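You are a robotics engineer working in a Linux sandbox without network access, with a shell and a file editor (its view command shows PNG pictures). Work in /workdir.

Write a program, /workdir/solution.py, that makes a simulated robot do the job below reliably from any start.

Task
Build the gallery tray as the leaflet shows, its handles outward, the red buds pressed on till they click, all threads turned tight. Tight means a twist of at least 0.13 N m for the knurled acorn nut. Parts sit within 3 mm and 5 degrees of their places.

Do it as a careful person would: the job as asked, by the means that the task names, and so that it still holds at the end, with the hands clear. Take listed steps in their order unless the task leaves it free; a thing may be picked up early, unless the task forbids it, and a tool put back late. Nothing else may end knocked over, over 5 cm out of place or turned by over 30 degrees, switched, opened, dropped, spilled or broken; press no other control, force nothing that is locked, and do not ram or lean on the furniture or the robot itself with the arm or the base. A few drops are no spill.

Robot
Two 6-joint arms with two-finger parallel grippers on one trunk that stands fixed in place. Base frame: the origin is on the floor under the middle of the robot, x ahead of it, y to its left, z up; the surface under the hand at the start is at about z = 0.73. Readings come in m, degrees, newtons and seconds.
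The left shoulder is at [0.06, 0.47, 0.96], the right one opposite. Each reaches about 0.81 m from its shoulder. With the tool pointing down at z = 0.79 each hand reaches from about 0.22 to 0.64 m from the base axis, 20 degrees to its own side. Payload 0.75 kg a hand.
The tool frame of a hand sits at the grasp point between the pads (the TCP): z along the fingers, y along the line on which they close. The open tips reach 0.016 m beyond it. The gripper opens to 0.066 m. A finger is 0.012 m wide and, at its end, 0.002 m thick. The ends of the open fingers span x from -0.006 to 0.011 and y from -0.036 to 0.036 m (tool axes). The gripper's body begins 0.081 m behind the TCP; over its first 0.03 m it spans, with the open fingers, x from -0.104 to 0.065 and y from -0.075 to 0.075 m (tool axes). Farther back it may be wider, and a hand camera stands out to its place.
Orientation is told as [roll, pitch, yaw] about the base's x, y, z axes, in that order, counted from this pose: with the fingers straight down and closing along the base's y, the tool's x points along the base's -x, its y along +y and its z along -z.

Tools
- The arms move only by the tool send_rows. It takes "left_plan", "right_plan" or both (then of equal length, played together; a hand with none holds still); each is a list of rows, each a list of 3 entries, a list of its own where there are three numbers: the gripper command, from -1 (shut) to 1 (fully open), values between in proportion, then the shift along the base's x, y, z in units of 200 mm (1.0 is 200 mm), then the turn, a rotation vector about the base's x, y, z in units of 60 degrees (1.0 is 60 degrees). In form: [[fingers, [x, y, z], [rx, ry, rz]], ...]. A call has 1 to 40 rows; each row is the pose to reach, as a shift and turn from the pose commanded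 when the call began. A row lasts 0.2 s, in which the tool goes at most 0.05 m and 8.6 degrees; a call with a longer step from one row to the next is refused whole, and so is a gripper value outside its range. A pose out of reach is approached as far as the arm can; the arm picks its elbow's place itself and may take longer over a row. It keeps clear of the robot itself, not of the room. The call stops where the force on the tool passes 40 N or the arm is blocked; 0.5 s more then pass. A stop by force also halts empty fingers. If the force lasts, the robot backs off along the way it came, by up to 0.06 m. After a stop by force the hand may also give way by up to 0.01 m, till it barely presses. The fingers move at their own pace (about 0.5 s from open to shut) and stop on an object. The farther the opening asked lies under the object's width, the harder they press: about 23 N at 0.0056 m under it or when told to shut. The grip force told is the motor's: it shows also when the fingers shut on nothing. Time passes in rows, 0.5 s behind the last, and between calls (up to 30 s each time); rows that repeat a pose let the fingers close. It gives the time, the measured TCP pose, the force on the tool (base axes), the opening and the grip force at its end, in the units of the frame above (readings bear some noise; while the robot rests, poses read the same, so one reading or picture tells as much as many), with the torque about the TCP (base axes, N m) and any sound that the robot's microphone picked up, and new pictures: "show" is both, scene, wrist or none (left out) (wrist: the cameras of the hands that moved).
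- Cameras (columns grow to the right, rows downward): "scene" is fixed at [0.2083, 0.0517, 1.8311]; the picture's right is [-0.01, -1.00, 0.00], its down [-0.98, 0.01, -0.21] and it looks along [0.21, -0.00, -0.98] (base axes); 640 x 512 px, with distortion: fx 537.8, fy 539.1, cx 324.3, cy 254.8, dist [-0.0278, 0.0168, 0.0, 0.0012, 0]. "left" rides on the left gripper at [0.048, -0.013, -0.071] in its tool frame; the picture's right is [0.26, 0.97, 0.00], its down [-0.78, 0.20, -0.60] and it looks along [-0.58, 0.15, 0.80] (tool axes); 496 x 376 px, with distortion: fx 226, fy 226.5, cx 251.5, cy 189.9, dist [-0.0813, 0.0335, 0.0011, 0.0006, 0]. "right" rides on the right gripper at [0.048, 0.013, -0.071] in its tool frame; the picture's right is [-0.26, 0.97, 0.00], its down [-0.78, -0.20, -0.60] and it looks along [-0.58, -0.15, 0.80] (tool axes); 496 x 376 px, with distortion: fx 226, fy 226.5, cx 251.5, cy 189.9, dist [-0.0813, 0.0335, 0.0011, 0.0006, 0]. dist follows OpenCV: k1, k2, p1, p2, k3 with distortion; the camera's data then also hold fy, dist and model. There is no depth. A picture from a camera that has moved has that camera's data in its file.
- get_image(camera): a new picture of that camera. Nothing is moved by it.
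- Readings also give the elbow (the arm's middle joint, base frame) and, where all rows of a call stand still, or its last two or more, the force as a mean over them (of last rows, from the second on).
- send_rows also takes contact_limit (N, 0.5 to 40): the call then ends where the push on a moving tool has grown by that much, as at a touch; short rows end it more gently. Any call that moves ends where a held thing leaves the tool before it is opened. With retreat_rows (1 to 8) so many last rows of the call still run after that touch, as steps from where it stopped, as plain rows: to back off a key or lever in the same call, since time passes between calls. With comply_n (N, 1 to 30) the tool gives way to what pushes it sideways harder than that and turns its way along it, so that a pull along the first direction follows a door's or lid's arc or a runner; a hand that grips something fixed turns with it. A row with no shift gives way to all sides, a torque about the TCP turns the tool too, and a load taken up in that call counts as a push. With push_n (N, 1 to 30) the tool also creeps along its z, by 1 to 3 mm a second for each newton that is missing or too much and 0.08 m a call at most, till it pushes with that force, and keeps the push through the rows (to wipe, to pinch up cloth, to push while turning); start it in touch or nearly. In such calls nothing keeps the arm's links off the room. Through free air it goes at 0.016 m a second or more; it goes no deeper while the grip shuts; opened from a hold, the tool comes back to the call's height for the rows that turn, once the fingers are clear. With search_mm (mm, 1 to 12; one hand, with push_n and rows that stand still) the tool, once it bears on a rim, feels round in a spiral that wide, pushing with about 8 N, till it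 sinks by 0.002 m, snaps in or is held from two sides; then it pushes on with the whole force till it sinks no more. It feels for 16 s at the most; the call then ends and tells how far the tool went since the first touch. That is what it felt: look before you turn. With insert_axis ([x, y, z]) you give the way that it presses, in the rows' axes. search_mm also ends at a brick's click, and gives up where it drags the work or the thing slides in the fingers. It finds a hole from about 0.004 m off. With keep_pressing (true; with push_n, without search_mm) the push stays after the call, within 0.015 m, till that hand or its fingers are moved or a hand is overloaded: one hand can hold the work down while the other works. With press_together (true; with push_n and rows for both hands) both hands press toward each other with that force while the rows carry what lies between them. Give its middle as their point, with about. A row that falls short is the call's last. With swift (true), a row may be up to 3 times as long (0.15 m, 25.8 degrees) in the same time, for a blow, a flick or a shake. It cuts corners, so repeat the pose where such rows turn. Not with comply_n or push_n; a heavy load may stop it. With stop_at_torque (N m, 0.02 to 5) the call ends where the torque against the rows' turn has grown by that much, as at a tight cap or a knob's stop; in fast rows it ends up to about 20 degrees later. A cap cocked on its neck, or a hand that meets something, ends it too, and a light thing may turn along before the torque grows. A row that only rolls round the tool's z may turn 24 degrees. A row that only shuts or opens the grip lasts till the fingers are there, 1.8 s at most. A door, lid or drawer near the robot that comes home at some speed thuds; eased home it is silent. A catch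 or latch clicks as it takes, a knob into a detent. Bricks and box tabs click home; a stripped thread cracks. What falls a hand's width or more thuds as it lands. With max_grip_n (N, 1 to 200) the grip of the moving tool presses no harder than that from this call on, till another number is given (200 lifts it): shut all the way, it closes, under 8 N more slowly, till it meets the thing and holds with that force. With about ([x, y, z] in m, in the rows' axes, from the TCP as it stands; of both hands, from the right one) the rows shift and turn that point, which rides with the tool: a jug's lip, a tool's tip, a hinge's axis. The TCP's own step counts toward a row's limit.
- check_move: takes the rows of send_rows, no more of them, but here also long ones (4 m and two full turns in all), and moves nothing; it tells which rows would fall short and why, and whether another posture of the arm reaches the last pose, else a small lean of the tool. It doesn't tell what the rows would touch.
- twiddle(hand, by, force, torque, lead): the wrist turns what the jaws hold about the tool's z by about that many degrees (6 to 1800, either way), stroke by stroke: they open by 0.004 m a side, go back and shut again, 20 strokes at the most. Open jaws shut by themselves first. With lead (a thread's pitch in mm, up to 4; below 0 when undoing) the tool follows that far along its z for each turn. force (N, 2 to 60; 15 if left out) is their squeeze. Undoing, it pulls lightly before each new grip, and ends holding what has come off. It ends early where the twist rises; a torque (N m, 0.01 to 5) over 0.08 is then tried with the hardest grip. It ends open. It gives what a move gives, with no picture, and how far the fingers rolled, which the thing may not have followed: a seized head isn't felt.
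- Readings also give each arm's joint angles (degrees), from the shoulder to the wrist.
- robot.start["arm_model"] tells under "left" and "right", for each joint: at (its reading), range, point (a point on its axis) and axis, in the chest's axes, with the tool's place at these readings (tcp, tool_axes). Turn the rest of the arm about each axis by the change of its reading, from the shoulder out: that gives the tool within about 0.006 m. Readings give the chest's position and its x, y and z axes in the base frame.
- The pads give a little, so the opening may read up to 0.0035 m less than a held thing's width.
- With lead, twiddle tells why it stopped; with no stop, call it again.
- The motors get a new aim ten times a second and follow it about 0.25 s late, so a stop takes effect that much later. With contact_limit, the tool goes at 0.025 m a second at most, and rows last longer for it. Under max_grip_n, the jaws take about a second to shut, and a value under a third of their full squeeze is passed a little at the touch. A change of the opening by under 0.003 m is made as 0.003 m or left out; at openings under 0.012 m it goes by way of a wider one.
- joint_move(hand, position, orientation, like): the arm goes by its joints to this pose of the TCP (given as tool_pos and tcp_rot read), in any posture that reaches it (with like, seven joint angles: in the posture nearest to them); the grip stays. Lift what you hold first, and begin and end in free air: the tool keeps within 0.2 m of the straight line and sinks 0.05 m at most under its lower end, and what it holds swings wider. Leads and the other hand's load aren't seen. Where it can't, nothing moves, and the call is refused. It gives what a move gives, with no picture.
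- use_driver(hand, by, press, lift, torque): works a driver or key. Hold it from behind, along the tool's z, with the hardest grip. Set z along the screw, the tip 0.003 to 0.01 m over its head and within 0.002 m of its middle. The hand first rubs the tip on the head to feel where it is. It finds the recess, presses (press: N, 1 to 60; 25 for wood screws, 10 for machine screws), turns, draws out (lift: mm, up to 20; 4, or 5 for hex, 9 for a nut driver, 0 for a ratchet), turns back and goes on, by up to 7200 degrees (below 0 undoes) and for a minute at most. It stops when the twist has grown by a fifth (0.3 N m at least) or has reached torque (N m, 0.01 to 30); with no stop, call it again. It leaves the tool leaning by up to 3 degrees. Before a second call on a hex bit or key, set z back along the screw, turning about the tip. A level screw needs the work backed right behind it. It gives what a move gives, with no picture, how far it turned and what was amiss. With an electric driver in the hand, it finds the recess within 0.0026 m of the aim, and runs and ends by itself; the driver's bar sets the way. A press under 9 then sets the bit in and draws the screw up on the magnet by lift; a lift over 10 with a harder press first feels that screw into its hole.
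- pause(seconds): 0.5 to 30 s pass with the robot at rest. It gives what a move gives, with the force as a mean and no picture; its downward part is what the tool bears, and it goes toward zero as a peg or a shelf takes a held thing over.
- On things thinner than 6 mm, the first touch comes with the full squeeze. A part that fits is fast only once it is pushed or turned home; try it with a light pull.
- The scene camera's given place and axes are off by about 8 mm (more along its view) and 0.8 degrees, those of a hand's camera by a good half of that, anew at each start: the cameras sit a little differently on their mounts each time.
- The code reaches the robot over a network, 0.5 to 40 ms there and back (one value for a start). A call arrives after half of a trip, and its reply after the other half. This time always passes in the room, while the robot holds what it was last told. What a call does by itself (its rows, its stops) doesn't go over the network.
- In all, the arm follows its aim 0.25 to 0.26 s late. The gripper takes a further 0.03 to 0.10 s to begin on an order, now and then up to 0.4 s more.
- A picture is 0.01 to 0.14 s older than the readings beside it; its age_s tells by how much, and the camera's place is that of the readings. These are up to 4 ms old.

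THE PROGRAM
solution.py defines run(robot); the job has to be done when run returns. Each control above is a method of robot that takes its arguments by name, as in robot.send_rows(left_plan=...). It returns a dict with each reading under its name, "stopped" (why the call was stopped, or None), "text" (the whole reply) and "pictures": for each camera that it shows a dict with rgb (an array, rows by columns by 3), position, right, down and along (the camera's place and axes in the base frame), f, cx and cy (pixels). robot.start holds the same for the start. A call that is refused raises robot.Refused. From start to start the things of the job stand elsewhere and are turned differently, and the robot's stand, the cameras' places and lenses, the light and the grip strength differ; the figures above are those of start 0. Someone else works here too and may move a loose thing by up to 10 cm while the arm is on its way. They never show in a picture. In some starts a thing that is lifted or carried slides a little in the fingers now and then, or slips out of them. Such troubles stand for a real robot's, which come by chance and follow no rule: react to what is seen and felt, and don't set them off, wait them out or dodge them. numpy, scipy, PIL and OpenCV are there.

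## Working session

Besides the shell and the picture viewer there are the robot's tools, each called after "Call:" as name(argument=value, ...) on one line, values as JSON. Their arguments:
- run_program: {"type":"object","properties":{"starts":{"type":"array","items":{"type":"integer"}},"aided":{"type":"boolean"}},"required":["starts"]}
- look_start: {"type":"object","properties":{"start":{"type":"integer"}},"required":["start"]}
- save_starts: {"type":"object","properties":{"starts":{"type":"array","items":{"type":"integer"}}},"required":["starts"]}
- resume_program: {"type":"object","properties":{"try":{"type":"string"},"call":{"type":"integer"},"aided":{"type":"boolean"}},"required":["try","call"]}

Start 0 reads:
t: 0.0
left_tool_pos: [0.3323, 0.1198, 0.9987]
left_tcp_rot: [1.1, 0.9, -0.1]
left_force: [-0.2, 0.1, 0.6]
left_wrist_torque: [0.01, 0.01, 0.01]
left_opening: 0.0659
left_finger_force: 0.0
left_joint angles: [52.1, 18.1, 0.0, 77.2, 0.0, 86.1, 51.9]
left_elbow: [0.1521, 0.352, 1.2269]
right_tool_pos: [0.3704, -0.1911, 1.0053]
right_tcp_rot: [-0.8, 0.9, 0.3]
right_force: [0.1, 0.4, 0.2]
right_wrist_torque: [0.01, 0.0, 0.02]
right_opening: 0.0659
right_finger_force: 0.0
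right_joint angles: [41.9, 12.6, 0.0, 84.1, 0.0, 84.6, 41.5]
right_elbow: [0.152, -0.387, 1.2401]
chest position: [-0.0001, -0.0, 0.9601]
chest axes: [[1.0, 0.0004, 0.0], [-0.0004, 1.0, 0.0], [0.0, 0.0, 1.0]]
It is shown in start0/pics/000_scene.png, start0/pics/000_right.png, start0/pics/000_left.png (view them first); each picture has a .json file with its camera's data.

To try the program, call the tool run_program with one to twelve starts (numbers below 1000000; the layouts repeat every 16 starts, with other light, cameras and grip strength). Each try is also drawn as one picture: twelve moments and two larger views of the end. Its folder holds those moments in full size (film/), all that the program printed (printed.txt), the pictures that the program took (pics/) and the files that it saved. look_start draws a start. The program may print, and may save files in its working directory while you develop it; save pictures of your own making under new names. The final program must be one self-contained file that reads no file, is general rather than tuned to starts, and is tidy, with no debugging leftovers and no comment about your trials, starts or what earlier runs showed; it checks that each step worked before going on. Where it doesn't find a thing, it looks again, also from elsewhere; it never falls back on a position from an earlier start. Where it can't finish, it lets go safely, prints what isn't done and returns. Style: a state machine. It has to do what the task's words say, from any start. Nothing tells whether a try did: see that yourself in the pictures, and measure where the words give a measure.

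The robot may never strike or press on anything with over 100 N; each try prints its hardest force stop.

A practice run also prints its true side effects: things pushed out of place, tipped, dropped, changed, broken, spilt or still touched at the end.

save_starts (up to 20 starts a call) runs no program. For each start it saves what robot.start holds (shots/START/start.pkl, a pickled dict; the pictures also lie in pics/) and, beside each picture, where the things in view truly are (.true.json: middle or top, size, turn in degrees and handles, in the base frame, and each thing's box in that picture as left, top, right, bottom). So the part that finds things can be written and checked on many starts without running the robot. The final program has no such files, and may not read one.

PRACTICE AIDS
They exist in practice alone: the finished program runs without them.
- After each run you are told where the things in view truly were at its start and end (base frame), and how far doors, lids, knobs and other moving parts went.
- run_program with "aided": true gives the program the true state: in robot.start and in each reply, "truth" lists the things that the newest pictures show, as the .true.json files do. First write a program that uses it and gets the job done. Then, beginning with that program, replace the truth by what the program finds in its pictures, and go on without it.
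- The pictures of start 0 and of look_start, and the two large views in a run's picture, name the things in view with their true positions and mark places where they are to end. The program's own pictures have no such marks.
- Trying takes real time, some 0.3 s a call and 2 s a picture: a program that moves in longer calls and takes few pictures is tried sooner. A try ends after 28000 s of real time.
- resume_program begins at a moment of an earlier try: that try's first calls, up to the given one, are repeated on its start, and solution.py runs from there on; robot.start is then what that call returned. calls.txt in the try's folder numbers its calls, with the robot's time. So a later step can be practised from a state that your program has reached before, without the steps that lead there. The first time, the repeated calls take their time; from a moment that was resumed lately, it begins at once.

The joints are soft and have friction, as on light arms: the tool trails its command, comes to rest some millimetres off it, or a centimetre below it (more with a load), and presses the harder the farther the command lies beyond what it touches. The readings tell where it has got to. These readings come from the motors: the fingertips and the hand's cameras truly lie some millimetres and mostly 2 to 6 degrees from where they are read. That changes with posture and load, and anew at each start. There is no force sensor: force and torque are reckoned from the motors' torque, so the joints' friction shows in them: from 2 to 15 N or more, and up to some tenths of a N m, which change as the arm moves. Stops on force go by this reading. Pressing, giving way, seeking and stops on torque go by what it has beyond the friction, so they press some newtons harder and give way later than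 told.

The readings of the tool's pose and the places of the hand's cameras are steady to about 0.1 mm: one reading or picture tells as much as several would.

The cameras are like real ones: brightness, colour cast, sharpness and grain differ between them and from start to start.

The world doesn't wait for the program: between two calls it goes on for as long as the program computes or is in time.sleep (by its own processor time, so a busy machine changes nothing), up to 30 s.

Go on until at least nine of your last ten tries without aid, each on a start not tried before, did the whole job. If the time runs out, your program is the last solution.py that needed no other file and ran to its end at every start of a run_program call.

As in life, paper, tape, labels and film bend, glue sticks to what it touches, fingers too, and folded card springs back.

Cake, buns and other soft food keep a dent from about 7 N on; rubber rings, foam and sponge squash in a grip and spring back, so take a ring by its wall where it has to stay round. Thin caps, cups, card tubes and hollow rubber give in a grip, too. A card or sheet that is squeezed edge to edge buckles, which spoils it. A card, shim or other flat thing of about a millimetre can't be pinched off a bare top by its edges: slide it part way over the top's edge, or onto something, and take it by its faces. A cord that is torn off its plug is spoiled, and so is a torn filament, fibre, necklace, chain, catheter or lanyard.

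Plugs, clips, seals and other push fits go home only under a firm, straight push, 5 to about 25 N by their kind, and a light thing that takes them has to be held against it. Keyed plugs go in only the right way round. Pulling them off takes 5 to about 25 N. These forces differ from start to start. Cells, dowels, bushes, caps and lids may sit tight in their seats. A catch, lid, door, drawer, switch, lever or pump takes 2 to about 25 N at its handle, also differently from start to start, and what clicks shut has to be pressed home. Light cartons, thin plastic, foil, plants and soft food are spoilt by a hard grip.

```bash
cd /workdir; ls -laR . | head -50; cat start0/pics/*.json; nproc; free -g; python3 -V; pip list 2>/dev/null
```

```text
.:
total 16
drwxr-xr-x  4 agent agent 4096 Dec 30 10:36 .
drwxr-xr-x 22 root  root  4096 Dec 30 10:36 ..
drwxr-xr-x  2 agent agent 4096 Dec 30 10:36 pics
drwxr-xr-x  3 agent agent 4096 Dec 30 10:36 start0

./pics:
total 8
drwxr-xr-x 2 agent agent 4096 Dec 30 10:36 .
drwxr-xr-x 4 agent agent 4096 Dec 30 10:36 ..

./start0:
total 12
drwxr-xr-x 3 agent agent 4096 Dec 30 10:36 .
drwxr-xr-x 4 agent agent 4096 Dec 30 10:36 ..
drwxr-xr-x 2 agent agent 4096 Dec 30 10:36 pics

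./start0/pics:
total 1008
drwxr-xr-x 2 agent agent   4096 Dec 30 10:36 .
drwxr-xr-x 3 agent agent   4096 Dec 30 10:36 ..
-rw-r--r-- 1 agent agent    272 Jan  1  1970 000_left.json
-rw-r--r-- 1 agent agent 262536 Jan  1  1970 000_left.png
-rw-r--r-- 1 agent agent    279 Jan  1  1970 000_right.json
-rw-r--r-- 1 agent agent 292234 Jan  1  1970 000_right.png
-rw-r--r-- 1 agent agent    271 Jan  1  1970 000_scene.json
-rw-r--r-- 1 agent agent 448085 Jan  1  1970 000_scene.png
{"position": [0.2856, 0.1065, 1.0709], "right": [-0.2518, 0.9675, 0.0234], "down": [0.785, 0.19, 0.5896], "along": [0.566, 0.1669, -0.8073], "f": 226.0, "cx": 251.5, "cy": 189.9, "fy": 226.5, "dist": [-0.0813, 0.0335, 0.0011, 0.0006, 0], "model": "radial", "age_s": 0.079}{"position": [0.3236, -0.1787, 1.0768], "right": [0.2516, 0.9677, -0.0163], "down": [0.7856, -0.1944, 0.5875], "along": [0.5653, -0.1606, -0.8091], "f": 226.0, "cx": 251.5, "cy": 189.9, "fy": 226.5, "dist": [-0.0813, 0.0335, 0.0011, 0.0006, 0], "model": "radial", "age_s": 0.083}{"position": [0.2083, 0.0517, 1.8311], "right": [-0.0052, -1.0, 0.0], "down": [-0.9771, 0.0051, -0.2128], "along": [0.2128, -0.0011, -0.9771], "f": 537.8, "cx": 324.3, "cy": 254.8, "fy": 539.1, "dist": [-0.0278, 0.0168, 0.0, 0.0012, 0], "model": "radial", "age_s": 0.087}2
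               total        used        free      shared  buff/cache   available
Mem:               3           0           3           0           0           3
Swap:              0           0           0
Python 3.13.15
```

View /workdir/start0/pics/000_scene.png

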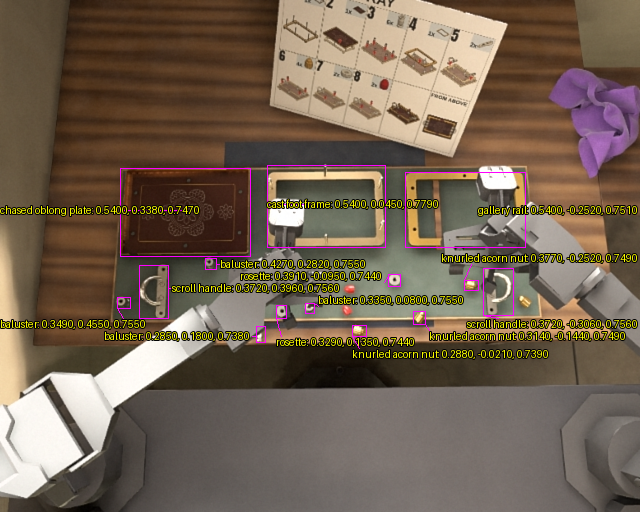

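View /workdir/start0/pics/000_right.png

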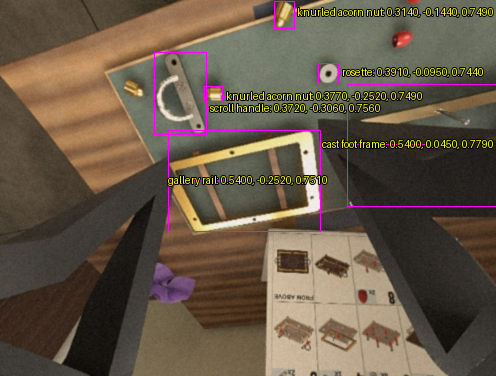

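View /workdir/start0/pics/000_left.png

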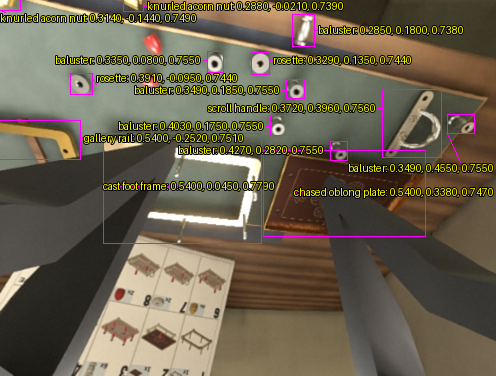

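Call:
save_starts(starts=[0,1,2,3,4,5,6,7,8,9,10,11,12,13,14,15])

```text
shots/0: start.pkl, pics/000_scene.true.json, pics/000_right.true.json, pics/000_left.true.json
shots/1: start.pkl, pics/000_scene.true.json, pics/000_right.true.json, pics/000_left.true.json
shots/2: start.pkl, pics/000_scene.true.json, pics/000_right.true.json, pics/000_left.true.json
shots/3: start.pkl, pics/000_scene.true.json, pics/000_right.true.json, pics/000_left.true.json
shots/4: start.pkl, pics/000_scene.true.json, pics/000_right.true.json, pics/000_left.true.json
shots/5: start.pkl, pics/000_scene.true.json, pics/000_right.true.json, pics/000_left.true.json
shots/6: start.pkl, pics/000_scene.true.json, pics/000_right.true.json, pics/000_left.true.json
shots/7: start.pkl, pics/000_scene.true.json, pics/000_right.true.json, pics/000_left.true.json
shots/8: start.pkl, pics/000_scene.true.json, pics/000_right.true.json, pics/000_left.true.json
shots/9: start.pkl, pics/000_scene.true.json, pics/000_right.true.json, pics/000_left.true.json
shots/10: start.pkl, pics/000_scene.true.json, pics/000_right.true.json, pics/000_left.true.json
shots/11: start.pkl, pics/000_scene.true.json, pics/000_right.true.json, pics/000_left.true.json
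shots/12: start.pkl, pics/000_scene.true.json, pics/000_right.true.json, pics/000_left.true.json
shots/13: start.pkl, pics/000_scene.true.json, pics/000_right.true.json, pics/000_left.true.json
shots/14: start.pkl, pics/000_scene.true.json, pics/000_right.true.json, pics/000_left.true.json
shots/15: start.pkl, pics/000_scene.true.json, pics/000_right.true.json, pics/000_left.true.json
```

Call:
look_start(start=1)

```text
t: 0.0
left_tool_pos: [0.3712, 0.1919, 1.0269]
left_tcp_rot: [0.8, 0.9, -0.2]
left_force: [0.1, -0.1, 0.7]
left_wrist_torque: [-0.05, 0.01, 0.01]
left_opening: 0.066
left_finger_force: 0.0
left_joint angles: [41.8, 12.2, 0.0, 80.4, 0.0, 88.5, 41.6]
left_elbow: [0.1508, 0.389, 1.2411]
right_tool_pos: [0.3219, -0.1458, 1.0387]
right_tcp_rot: [-1.0, 0.7, 0.3]
right_force: [0.2, 0.6, 0.6]
right_wrist_torque: [0.01, 0.01, -0.05]
right_opening: 0.066
right_finger_force: 0.1
right_joint angles: [51.1, 12.1, 0.0, 78.3, 0.0, 90.8, 50.8]
right_elbow: [0.1363, -0.376, 1.2409]
chest position: [-0.0001, 0.0001, 0.9599]
chest axes: [[1.0, 0.0, 0.0], [0.0, 1.0, 0.0], [0.0, 0.0, 1.0]]
pictures: runs/002_start1/pics/000_scene.png, runs/002_start1/pics/000_right.png, runs/002_start1/pics/000_left.png
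```

```bash
cd /workdir; ls -R shots/0 runs; python3 -c "
import json,pickle
for t in json.load(open('shots/0/pics/000_scene.true.json')) if isinstance(json.load(open('shots/0/pics/000_scene.true.json')),list) else [json.load(open('shots/0/pics/000_scene.true.json'))]: print(t)
s=pickle.load(open('shots/0/start.pkl','rb'))
for k,v in s.items():
    if k!='pictures': print(k,':',v)
for k,v in s['pictures'].items(): print(k,{a:(b if a!='rgb' else b.shape) for a,b in v.items()})
"
```

```text
runs:
002_start1

runs/002_start1:
pics

runs/002_start1/pics:
000_left.json
000_left.png
000_right.json
000_right.png
000_scene.json
000_scene.png

shots/0:
pics
start.pkl

shots/0/pics:
000_left.json
000_left.png
000_left.true.json
000_right.json
000_right.png
000_right.true.json
000_scene.json
000_scene.png
000_scene.true.json
{'time_s': 0.0, 'things': [{'name': 'cast foot frame', 'centre': [0.54, 0.045, 0.779], 'size': [0.24, 0.16, 0.078], 'yaw': -90.0, 'tilt': 0, 'foot_top_z': [0.74, 0.818], 'box': [267, 165, 385, 247]}, {'name': 'chased oblong plate', 'centre': [0.54, 0.338, 0.747], 'size': [0.265, 0.185, 0.014], 'yaw': -90.0, 'tilt': 0, 'foot_top_z': [0.74, 0.754], 'box': [120, 168, 250, 256]}, {'name': 'baluster', 'centre': [0.403, 0.175, 0.755], 'size': [0.017, 0.017, 0.03], 'yaw': -90.0, 'tilt': 0, 'foot_top_z': [0.74, 0.77]}, {'name': 'baluster', 'centre': [0.349, 0.185, 0.755], 'size': [0.017, 0.017, 0.03], 'yaw': 39.0, 'tilt': 0, 'foot_top_z': [0.74, 0.77]}, {'name': 'baluster', 'centre': [0.427, 0.282, 0.755], 'size': [0.017, 0.017, 0.03], 'yaw': -90.0, 'tilt': 0, 'foot_top_z': [0.74, 0.77], 'box': [205, 258, 216, 269]}, {'name': 'baluster', 'centre': [0.285, 0.18, 0.738], 'size': [0.017, 0.017, 0.03], 'yaw': 89.0, 'tilt': 90, 'foot_top_z': [0.727, 0.749], 'box': [256,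 326, 265, 342]}, {'name': 'baluster', 'centre': [0.335, 0.08, 0.755], 'size': [0.017, 0.017, 0.03], 'yaw': -31.0, 'tilt': 0, 'foot_top_z': [0.74, 0.77], 'box': [305, 303, 314, 313]}, {'name': 'baluster', 'centre': [0.349, 0.455, 0.755], 'size': [0.017, 0.017, 0.03], 'yaw': 113.0, 'tilt': 0, 'foot_top_z': [0.74, 0.77], 'box': [117, 297, 130, 308]}, {'name': 'gallery rail', 'centre': [0.54, -0.252, 0.751], 'size': [0.248, 0.158, 0.008], 'yaw': -90.0, 'tilt': 0, 'foot_top_z': [0.747, 0.755], 'box': [405, 172, 525, 247]}, {'name': 'scroll handle', 'centre': [0.372, -0.306, 0.756], 'size': [0.049, 0.108, 0.033], 'yaw': -90.0, 'tilt': 0, 'foot_top_z': [0.74, 0.773], 'box': [483, 268, 513, 315]}, {'name': 'scroll handle', 'centre': [0.372, 0.396, 0.756], 'size': [0.049, 0.108, 0.033], 'yaw': 90.0, 'tilt': 0, 'foot_top_z': [0.74, 0.773], 'box': [139, 265, 168, 318]}, {'name': 'rosette', 'centre': [0.391, -0.095, 0.744], 'size': [0.024, 0.024, 0.008], 'yaw': -135.0, 'tilt': 0, 'foot_top_z': [0.74, 0.748], 'box': [388, 274, 400, 286]}, {'name': 'rosette', 'centre': [0.329, 0.135, 0.744], 'size': [0.024, 0.024, 0.008], 'yaw': -148.0, 'tilt': 0, 'foot_top_z': [0.74, 0.748], 'box': [276, 305, 286, 318]}, {'name': 'knurled acorn nut', 'centre': [0.314, -0.144, 0.749], 'size': [0.019, 0.019, 0.024], 'yaw': 62.0, 'tilt': 86, 'foot_top_z': [0.736, 0.762], 'box': [413, 311, 425, 324]}, {'name': 'knurled acorn nut', 'centre': [0.377, -0.252, 0.749], 'size': [0.019, 0.019, 0.024], 'yaw': -16.0, 'tilt': 90, 'foot_top_z': [0.737, 0.761], 'box': [464, 280, 478, 290]}, {'name': 'knurled acorn nut', 'centre': [0.288, -0.021, 0.739], 'size': [0.019, 0.019, 0.024], 'yaw': -105.0, 'tilt': 90, 'foot_top_z': [0.73, 0.749], 'box': [352, 325, 366, 336]}]}
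stopped : None
text : t: 0.0
left_tool_pos: [0.3323, 0.1198, 0.9987]
left_tcp_rot: [1.1, 0.9, -0.1]
left_force: [-0.2, 0.1, 0.6]
left_wrist_torque: [0.01, 0.01, 0.01]
left_opening: 0.0659
left_finger_force: 0.0
left_joint angles: [52.1, 18.1, 0.0, 77.2, 0.0, 86.1, 51.9]
left_elbow: [0.1521, 0.352, 1.2269]
right_tool_pos: [0.3704, -0.1911, 1.0053]
right_tcp_rot: [-0.8, 0.9, 0.3]
right_force: [0.1, 0.4, 0.2]
right_wrist_torque: [0.01, 0.0, 0.02]
right_opening: 0.0659
right_finger_force: 0.0
right_joint angles: [41.9, 12.6, 0.0, 84.1, 0.0, 84.6, 41.5]
right_elbow: [0.152, -0.387, 1.2401]
chest position: [-0.0001, -0.0, 0.9601]
chest axes: [[1.0, 0.0004, 0.0], [-0.0004, 1.0, 0.0], [0.0, 0.0, 1.0]]
t : 0.0
left_tool_pos : [0.3323, 0.1198, 0.9987]
left_tcp_rot : [1.1, 0.9, -0.1]
left_force : [-0.2, 0.1, 0.6]
left_wrist_torque : [0.01, 0.01, 0.01]
left_opening : 0.0659
left_finger_force : 0.0
left_joint angles : [52.1, 18.1, 0.0, 77.2, 0.0, 86.1, 51.9]
left_elbow : [0.1521, 0.352, 1.2269]
right_tool_pos : [0.3704, -0.1911, 1.0053]
right_tcp_rot : [-0.8, 0.9, 0.3]
right_force : [0.1, 0.4, 0.2]
right_wrist_torque : [0.01, 0.0, 0.02]
right_opening : 0.0659
right_finger_force : 0.0
right_joint angles : [41.9, 12.6, 0.0, 84.1, 0.0, 84.6, 41.5]
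right_elbow : [0.152, -0.387, 1.2401]
chest position : [-0.0001, -0.0, 0.9601]
chest axes : [[1.0, 0.0004, 0.0], [-0.0004, 1.0, 0.0], [0.0, 0.0, 1.0]]
arm_model : {'left': {'at': [52.1, 18.14, 0.0, 77.23, 0.05, 86.06, 51.87], 'range': [[-175.0, 175.0], [-104.0, 70.0], [0.0, 0.0], [2.0, 178.0], [-175.0, 175.0], [-105.0, 126.0], [-175.0, 175.0]], 'point': [[0.06, 0.47, -0.048], [0.06, 0.47, 0.0], [0.06, 0.47, 0.0], [0.1521, 0.3516, 0.2666], [0.2744, 0.1945, 0.2478], [0.3356, 0.1159, 0.2385], [0.3339, 0.118, 0.1338]], 'axis': [[0.0, 0.0, -1.0], [0.7891, 0.6142, 0.0], [0.0, 0.0, 0.0], [0.7891, 0.6142, 0.0], [-0.6115, 0.7856, 0.0936], [0.7891, 0.6143, -0.0008], [0.016, -0.0192, 0.9997]], 'slides': [False, False, False, False, False, False, False], 'tcp': [0.3325, 0.1198, 0.0388], 'tool_axes': [[-0.9999, 0.003, 0.0152], [0.0033, 0.9998, 0.0192], [-0.0152, 0.0192, -0.9997]]}, 'right': {'at': [41.9, 12.58, 0.0, 84.09, 0.04, 84.58, 41.53], 'range': [[-175.0, 175.0], [-104.0, 70.0], [0.0, 0.0], [2.0, 178.0], [-175.0, 175.0], [-105.0, 126.0], [-175.0, 175.0]], 'point': [[0.06, -0.47, -0.0481], [0.06, -0.47, 0.0], [0.06, -0.47, 0.0], [0.1519, -0.3875, 0.2798], [0.2997, -0.2549, 0.2566], [0.3737, -0.1885, 0.245], [0.3719, -0.19, 0.1403]], 'axis': [[0.0, 0.0, 1.0], [-0.6679, 0.7443, 0.0], [0.0, 0.0, 0.0], [-0.6679, 0.7443, 0.0], [0.7392, 0.6633, -0.1162], [-0.6678, 0.7443, 0.0006], [-0.0167, -0.0142, -0.9998]], 'slides': [False, False, False, False, False, False, False], 'tcp': [0.3704, -0.1914, 0.0453], 'tool_axes': [[-0.9999, -0.0055, 0.016], [-0.0058, 0.9999, -0.0141], [-0.0159, -0.0142, -0.9998]]}}
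scene {'position': array([0.2083, 0.0517, 1.8311]), 'right': array([-0.0052, -1.    ,  0.    ]), 'down': array([-0.9771,  0.0051, -0.2128]), 'along': array([ 0.2128, -0.0011, -0.9771]), 'f': 537.8, 'cx': 324.3, 'cy': 254.8, 'fy': 539.1, 'dist': array([-0.0278,  0.0168,  0.    ,  0.0012,  0.    ]), 'model': 'radial', 'age_s': 0.087, 'rgb': (512, 640, 3)}
right {'position': array([ 0.3236, -0.1787,  1.0768]), 'right': array([ 0.2516,  0.9677, -0.0163]), 'down': array([ 0.7856, -0.1944,  0.5875]), 'along': array([ 0.5653, -0.1606, -0.8091]), 'f': 226.0, 'cx': 251.5, 'cy': 189.9, 'fy': 226.5, 'dist': array([-0.0813,  0.0335,  0.0011,  0.0006,  0.    ]), 'model': 'radial', 'age_s': 0.083, 'rgb': (376, 496, 3)}
left {'position': array([0.2856, 0.1065, 1.0709]), 'right': array([-0.2518,  0.9675,  0.0234]), 'down': array([0.785 , 0.19  , 0.5896]), 'along': array([ 0.566 ,  0.1669, -0.8073]), 'f': 226.0, 'cx': 251.5, 'cy': 189.9, 'fy': 226.5, 'dist': array([-0.0813,  0.0335,  0.0011,  0.0006,  0.    ]), 'model': 'radial', 'age_s': 0.079, 'rgb': (376, 496, 3)}
```

View /workdir/runs/002_start1/pics/000_scene.png

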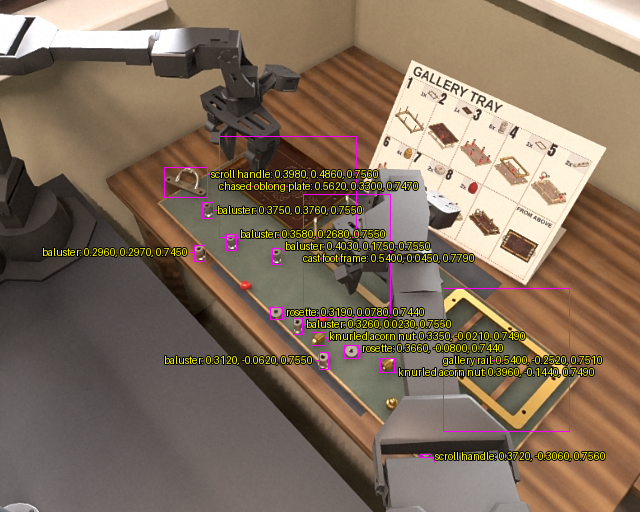

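```bash
cd /workdir; mkdir -p v; cat > mont.py <<'E'
import sys,cv2,numpy as np
def mont(ims,cols,out,scale=1):
    h=max(i.shape[0] for i in ims);w=max(i.shape[1] for i in ims)
    rows=(len(ims)+cols-1)//cols
    M=np.zeros((rows*h,cols*w,3),np.uint8)
    for k,i in enumerate(ims):
        M[k//cols*h:k//cols*h+i.shape[0],k%cols*w:k%cols*w+i.shape[1]]=i
    if scale!=1: M=cv2.resize(M,None,fx=scale,fy=scale,interpolation=cv2.INTER_AREA if scale<1 else cv2.INTER_CUBIC)
    cv2.imwrite(out,M)
if __name__=='__main__':
    out=sys.argv[1];cols=int(sys.argv[2]);sc=float(sys.argv[3])
    mont([cv2.imread(f) for f in sys.argv[4:]],cols,out,sc)
E
python3 mont.py v/a.png 3 1 shots/{0,1,2,3,4,5}/pics/000_scene.png
python3 mont.py v/b.png 3 1 shots/{6,7,8,9,10,11}/pics/000_scene.png
python3 mont.py v/c.png 2 1 shots/{12,13,14,15}/pics/000_scene.png
python3 -c "
import json,pickle
for i in range(16):
    s=pickle.load(open(f'shots/{i}/start.pkl','rb'))
    p=s['pictures']['scene'];print(i,p['position'],p['along'],p['f'],p['rgb'].shape, s['pictures']['left']['f'],s['pictures']['left']['rgb'].shape, s['chest position'])
"
```

```text
0 [0.2083 0.0517 1.8311] [ 0.2128 -0.0011 -0.9771] 537.8 (512, 640, 3) 226.0 (376, 496, 3) [-0.0001, -0.0, 0.9601]
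1 [-0.0109 -0.404   1.6715] [ 0.417   0.4453 -0.7924] 561.3 (512, 640, 3) 226.0 (376, 496, 3) [-0.0001, 0.0001, 0.9599]
2 [0.2078 0.2205 1.8542] [ 0.2077 -0.0675 -0.9759] 542.4 (512, 640, 3) 226.0 (376, 496, 3) [0.0, 0.0001, 0.96]
3 [-0.2975 -0.4221  1.302 ] [ 0.7355  0.47   -0.4881] 521.3 (512, 640, 3) 226.0 (376, 496, 3) [-0.0001, -0.0, 0.96]
4 [0.1394 0.2925 1.7977] [ 0.2698 -0.1735 -0.9472] 556.4 (512, 640, 3) 226.0 (376, 496, 3) [-0.0003, -0.0001, 0.96]
5 [ 0.3205 -0.5641  1.6001] [ 0.1353  0.5733 -0.8081] 501.3 (512, 640, 3) 226.0 (376, 496, 3) [-0.0001, -0.0001, 0.96]
6 [-0.2997 -0.7347  1.6675] [ 0.5291  0.5818 -0.6177] 672.0 (512, 640, 3) 226.0 (376, 496, 3) [-0.0001, 0.0001, 0.96]
7 [0.198  0.1608 1.8455] [ 0.1945 -0.0871 -0.977 ] 521.8 (512, 640, 3) 226.0 (376, 496, 3) [0.0002, 0.0, 0.9601]
8 [0.2006 0.3082 1.869 ] [ 0.1492 -0.238  -0.9597] 496.2 (512, 640, 3) 226.0 (376, 496, 3) [-0.0, -0.0001, 0.9598]
9 [ 0.5119 -0.8709  1.0632] [-0.0587  0.9656 -0.2534] 524.5 (512, 640, 3) 226.0 (376, 496, 3) [0.0, -0.0, 0.9602]
10 [ 0.2199 -1.0989  1.5438] [ 0.1624  0.8129 -0.5592] 672.0 (512, 640, 3) 226.0 (376, 496, 3) [0.0002, -0.0001, 0.96]
11 [-0.2084 -0.3641  1.4857] [ 0.5896  0.4451 -0.674 ] 541.8 (512, 640, 3) 226.0 (376, 496, 3) [0.0001, 0.0001, 0.9601]
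12 [-0.1016 -0.3139  1.6347] [ 0.479   0.3995 -0.7817] 538.4 (512, 640, 3) 226.0 (376, 496, 3) [0.0001, 0.0001, 0.9601]
13 [ 0.1633 -0.722   1.223 ] [ 0.3695  0.8086 -0.4578] 536.6 (512, 640, 3) 226.0 (376, 496, 3) [0.0, 0.0, 0.9601]
14 [-0.1905 -0.7353  1.6683] [ 0.4276  0.6406 -0.6378] 672.0 (512, 640, 3) 226.0 (376, 496, 3) [-0.0, -0.0, 0.9601]
15 [ 0.2681 -0.9446  1.7464] [ 0.1431  0.6964 -0.7033] 672.0 (512, 640, 3) 226.0 (376, 496, 3) [0.0001, 0.0, 0.9602]
```

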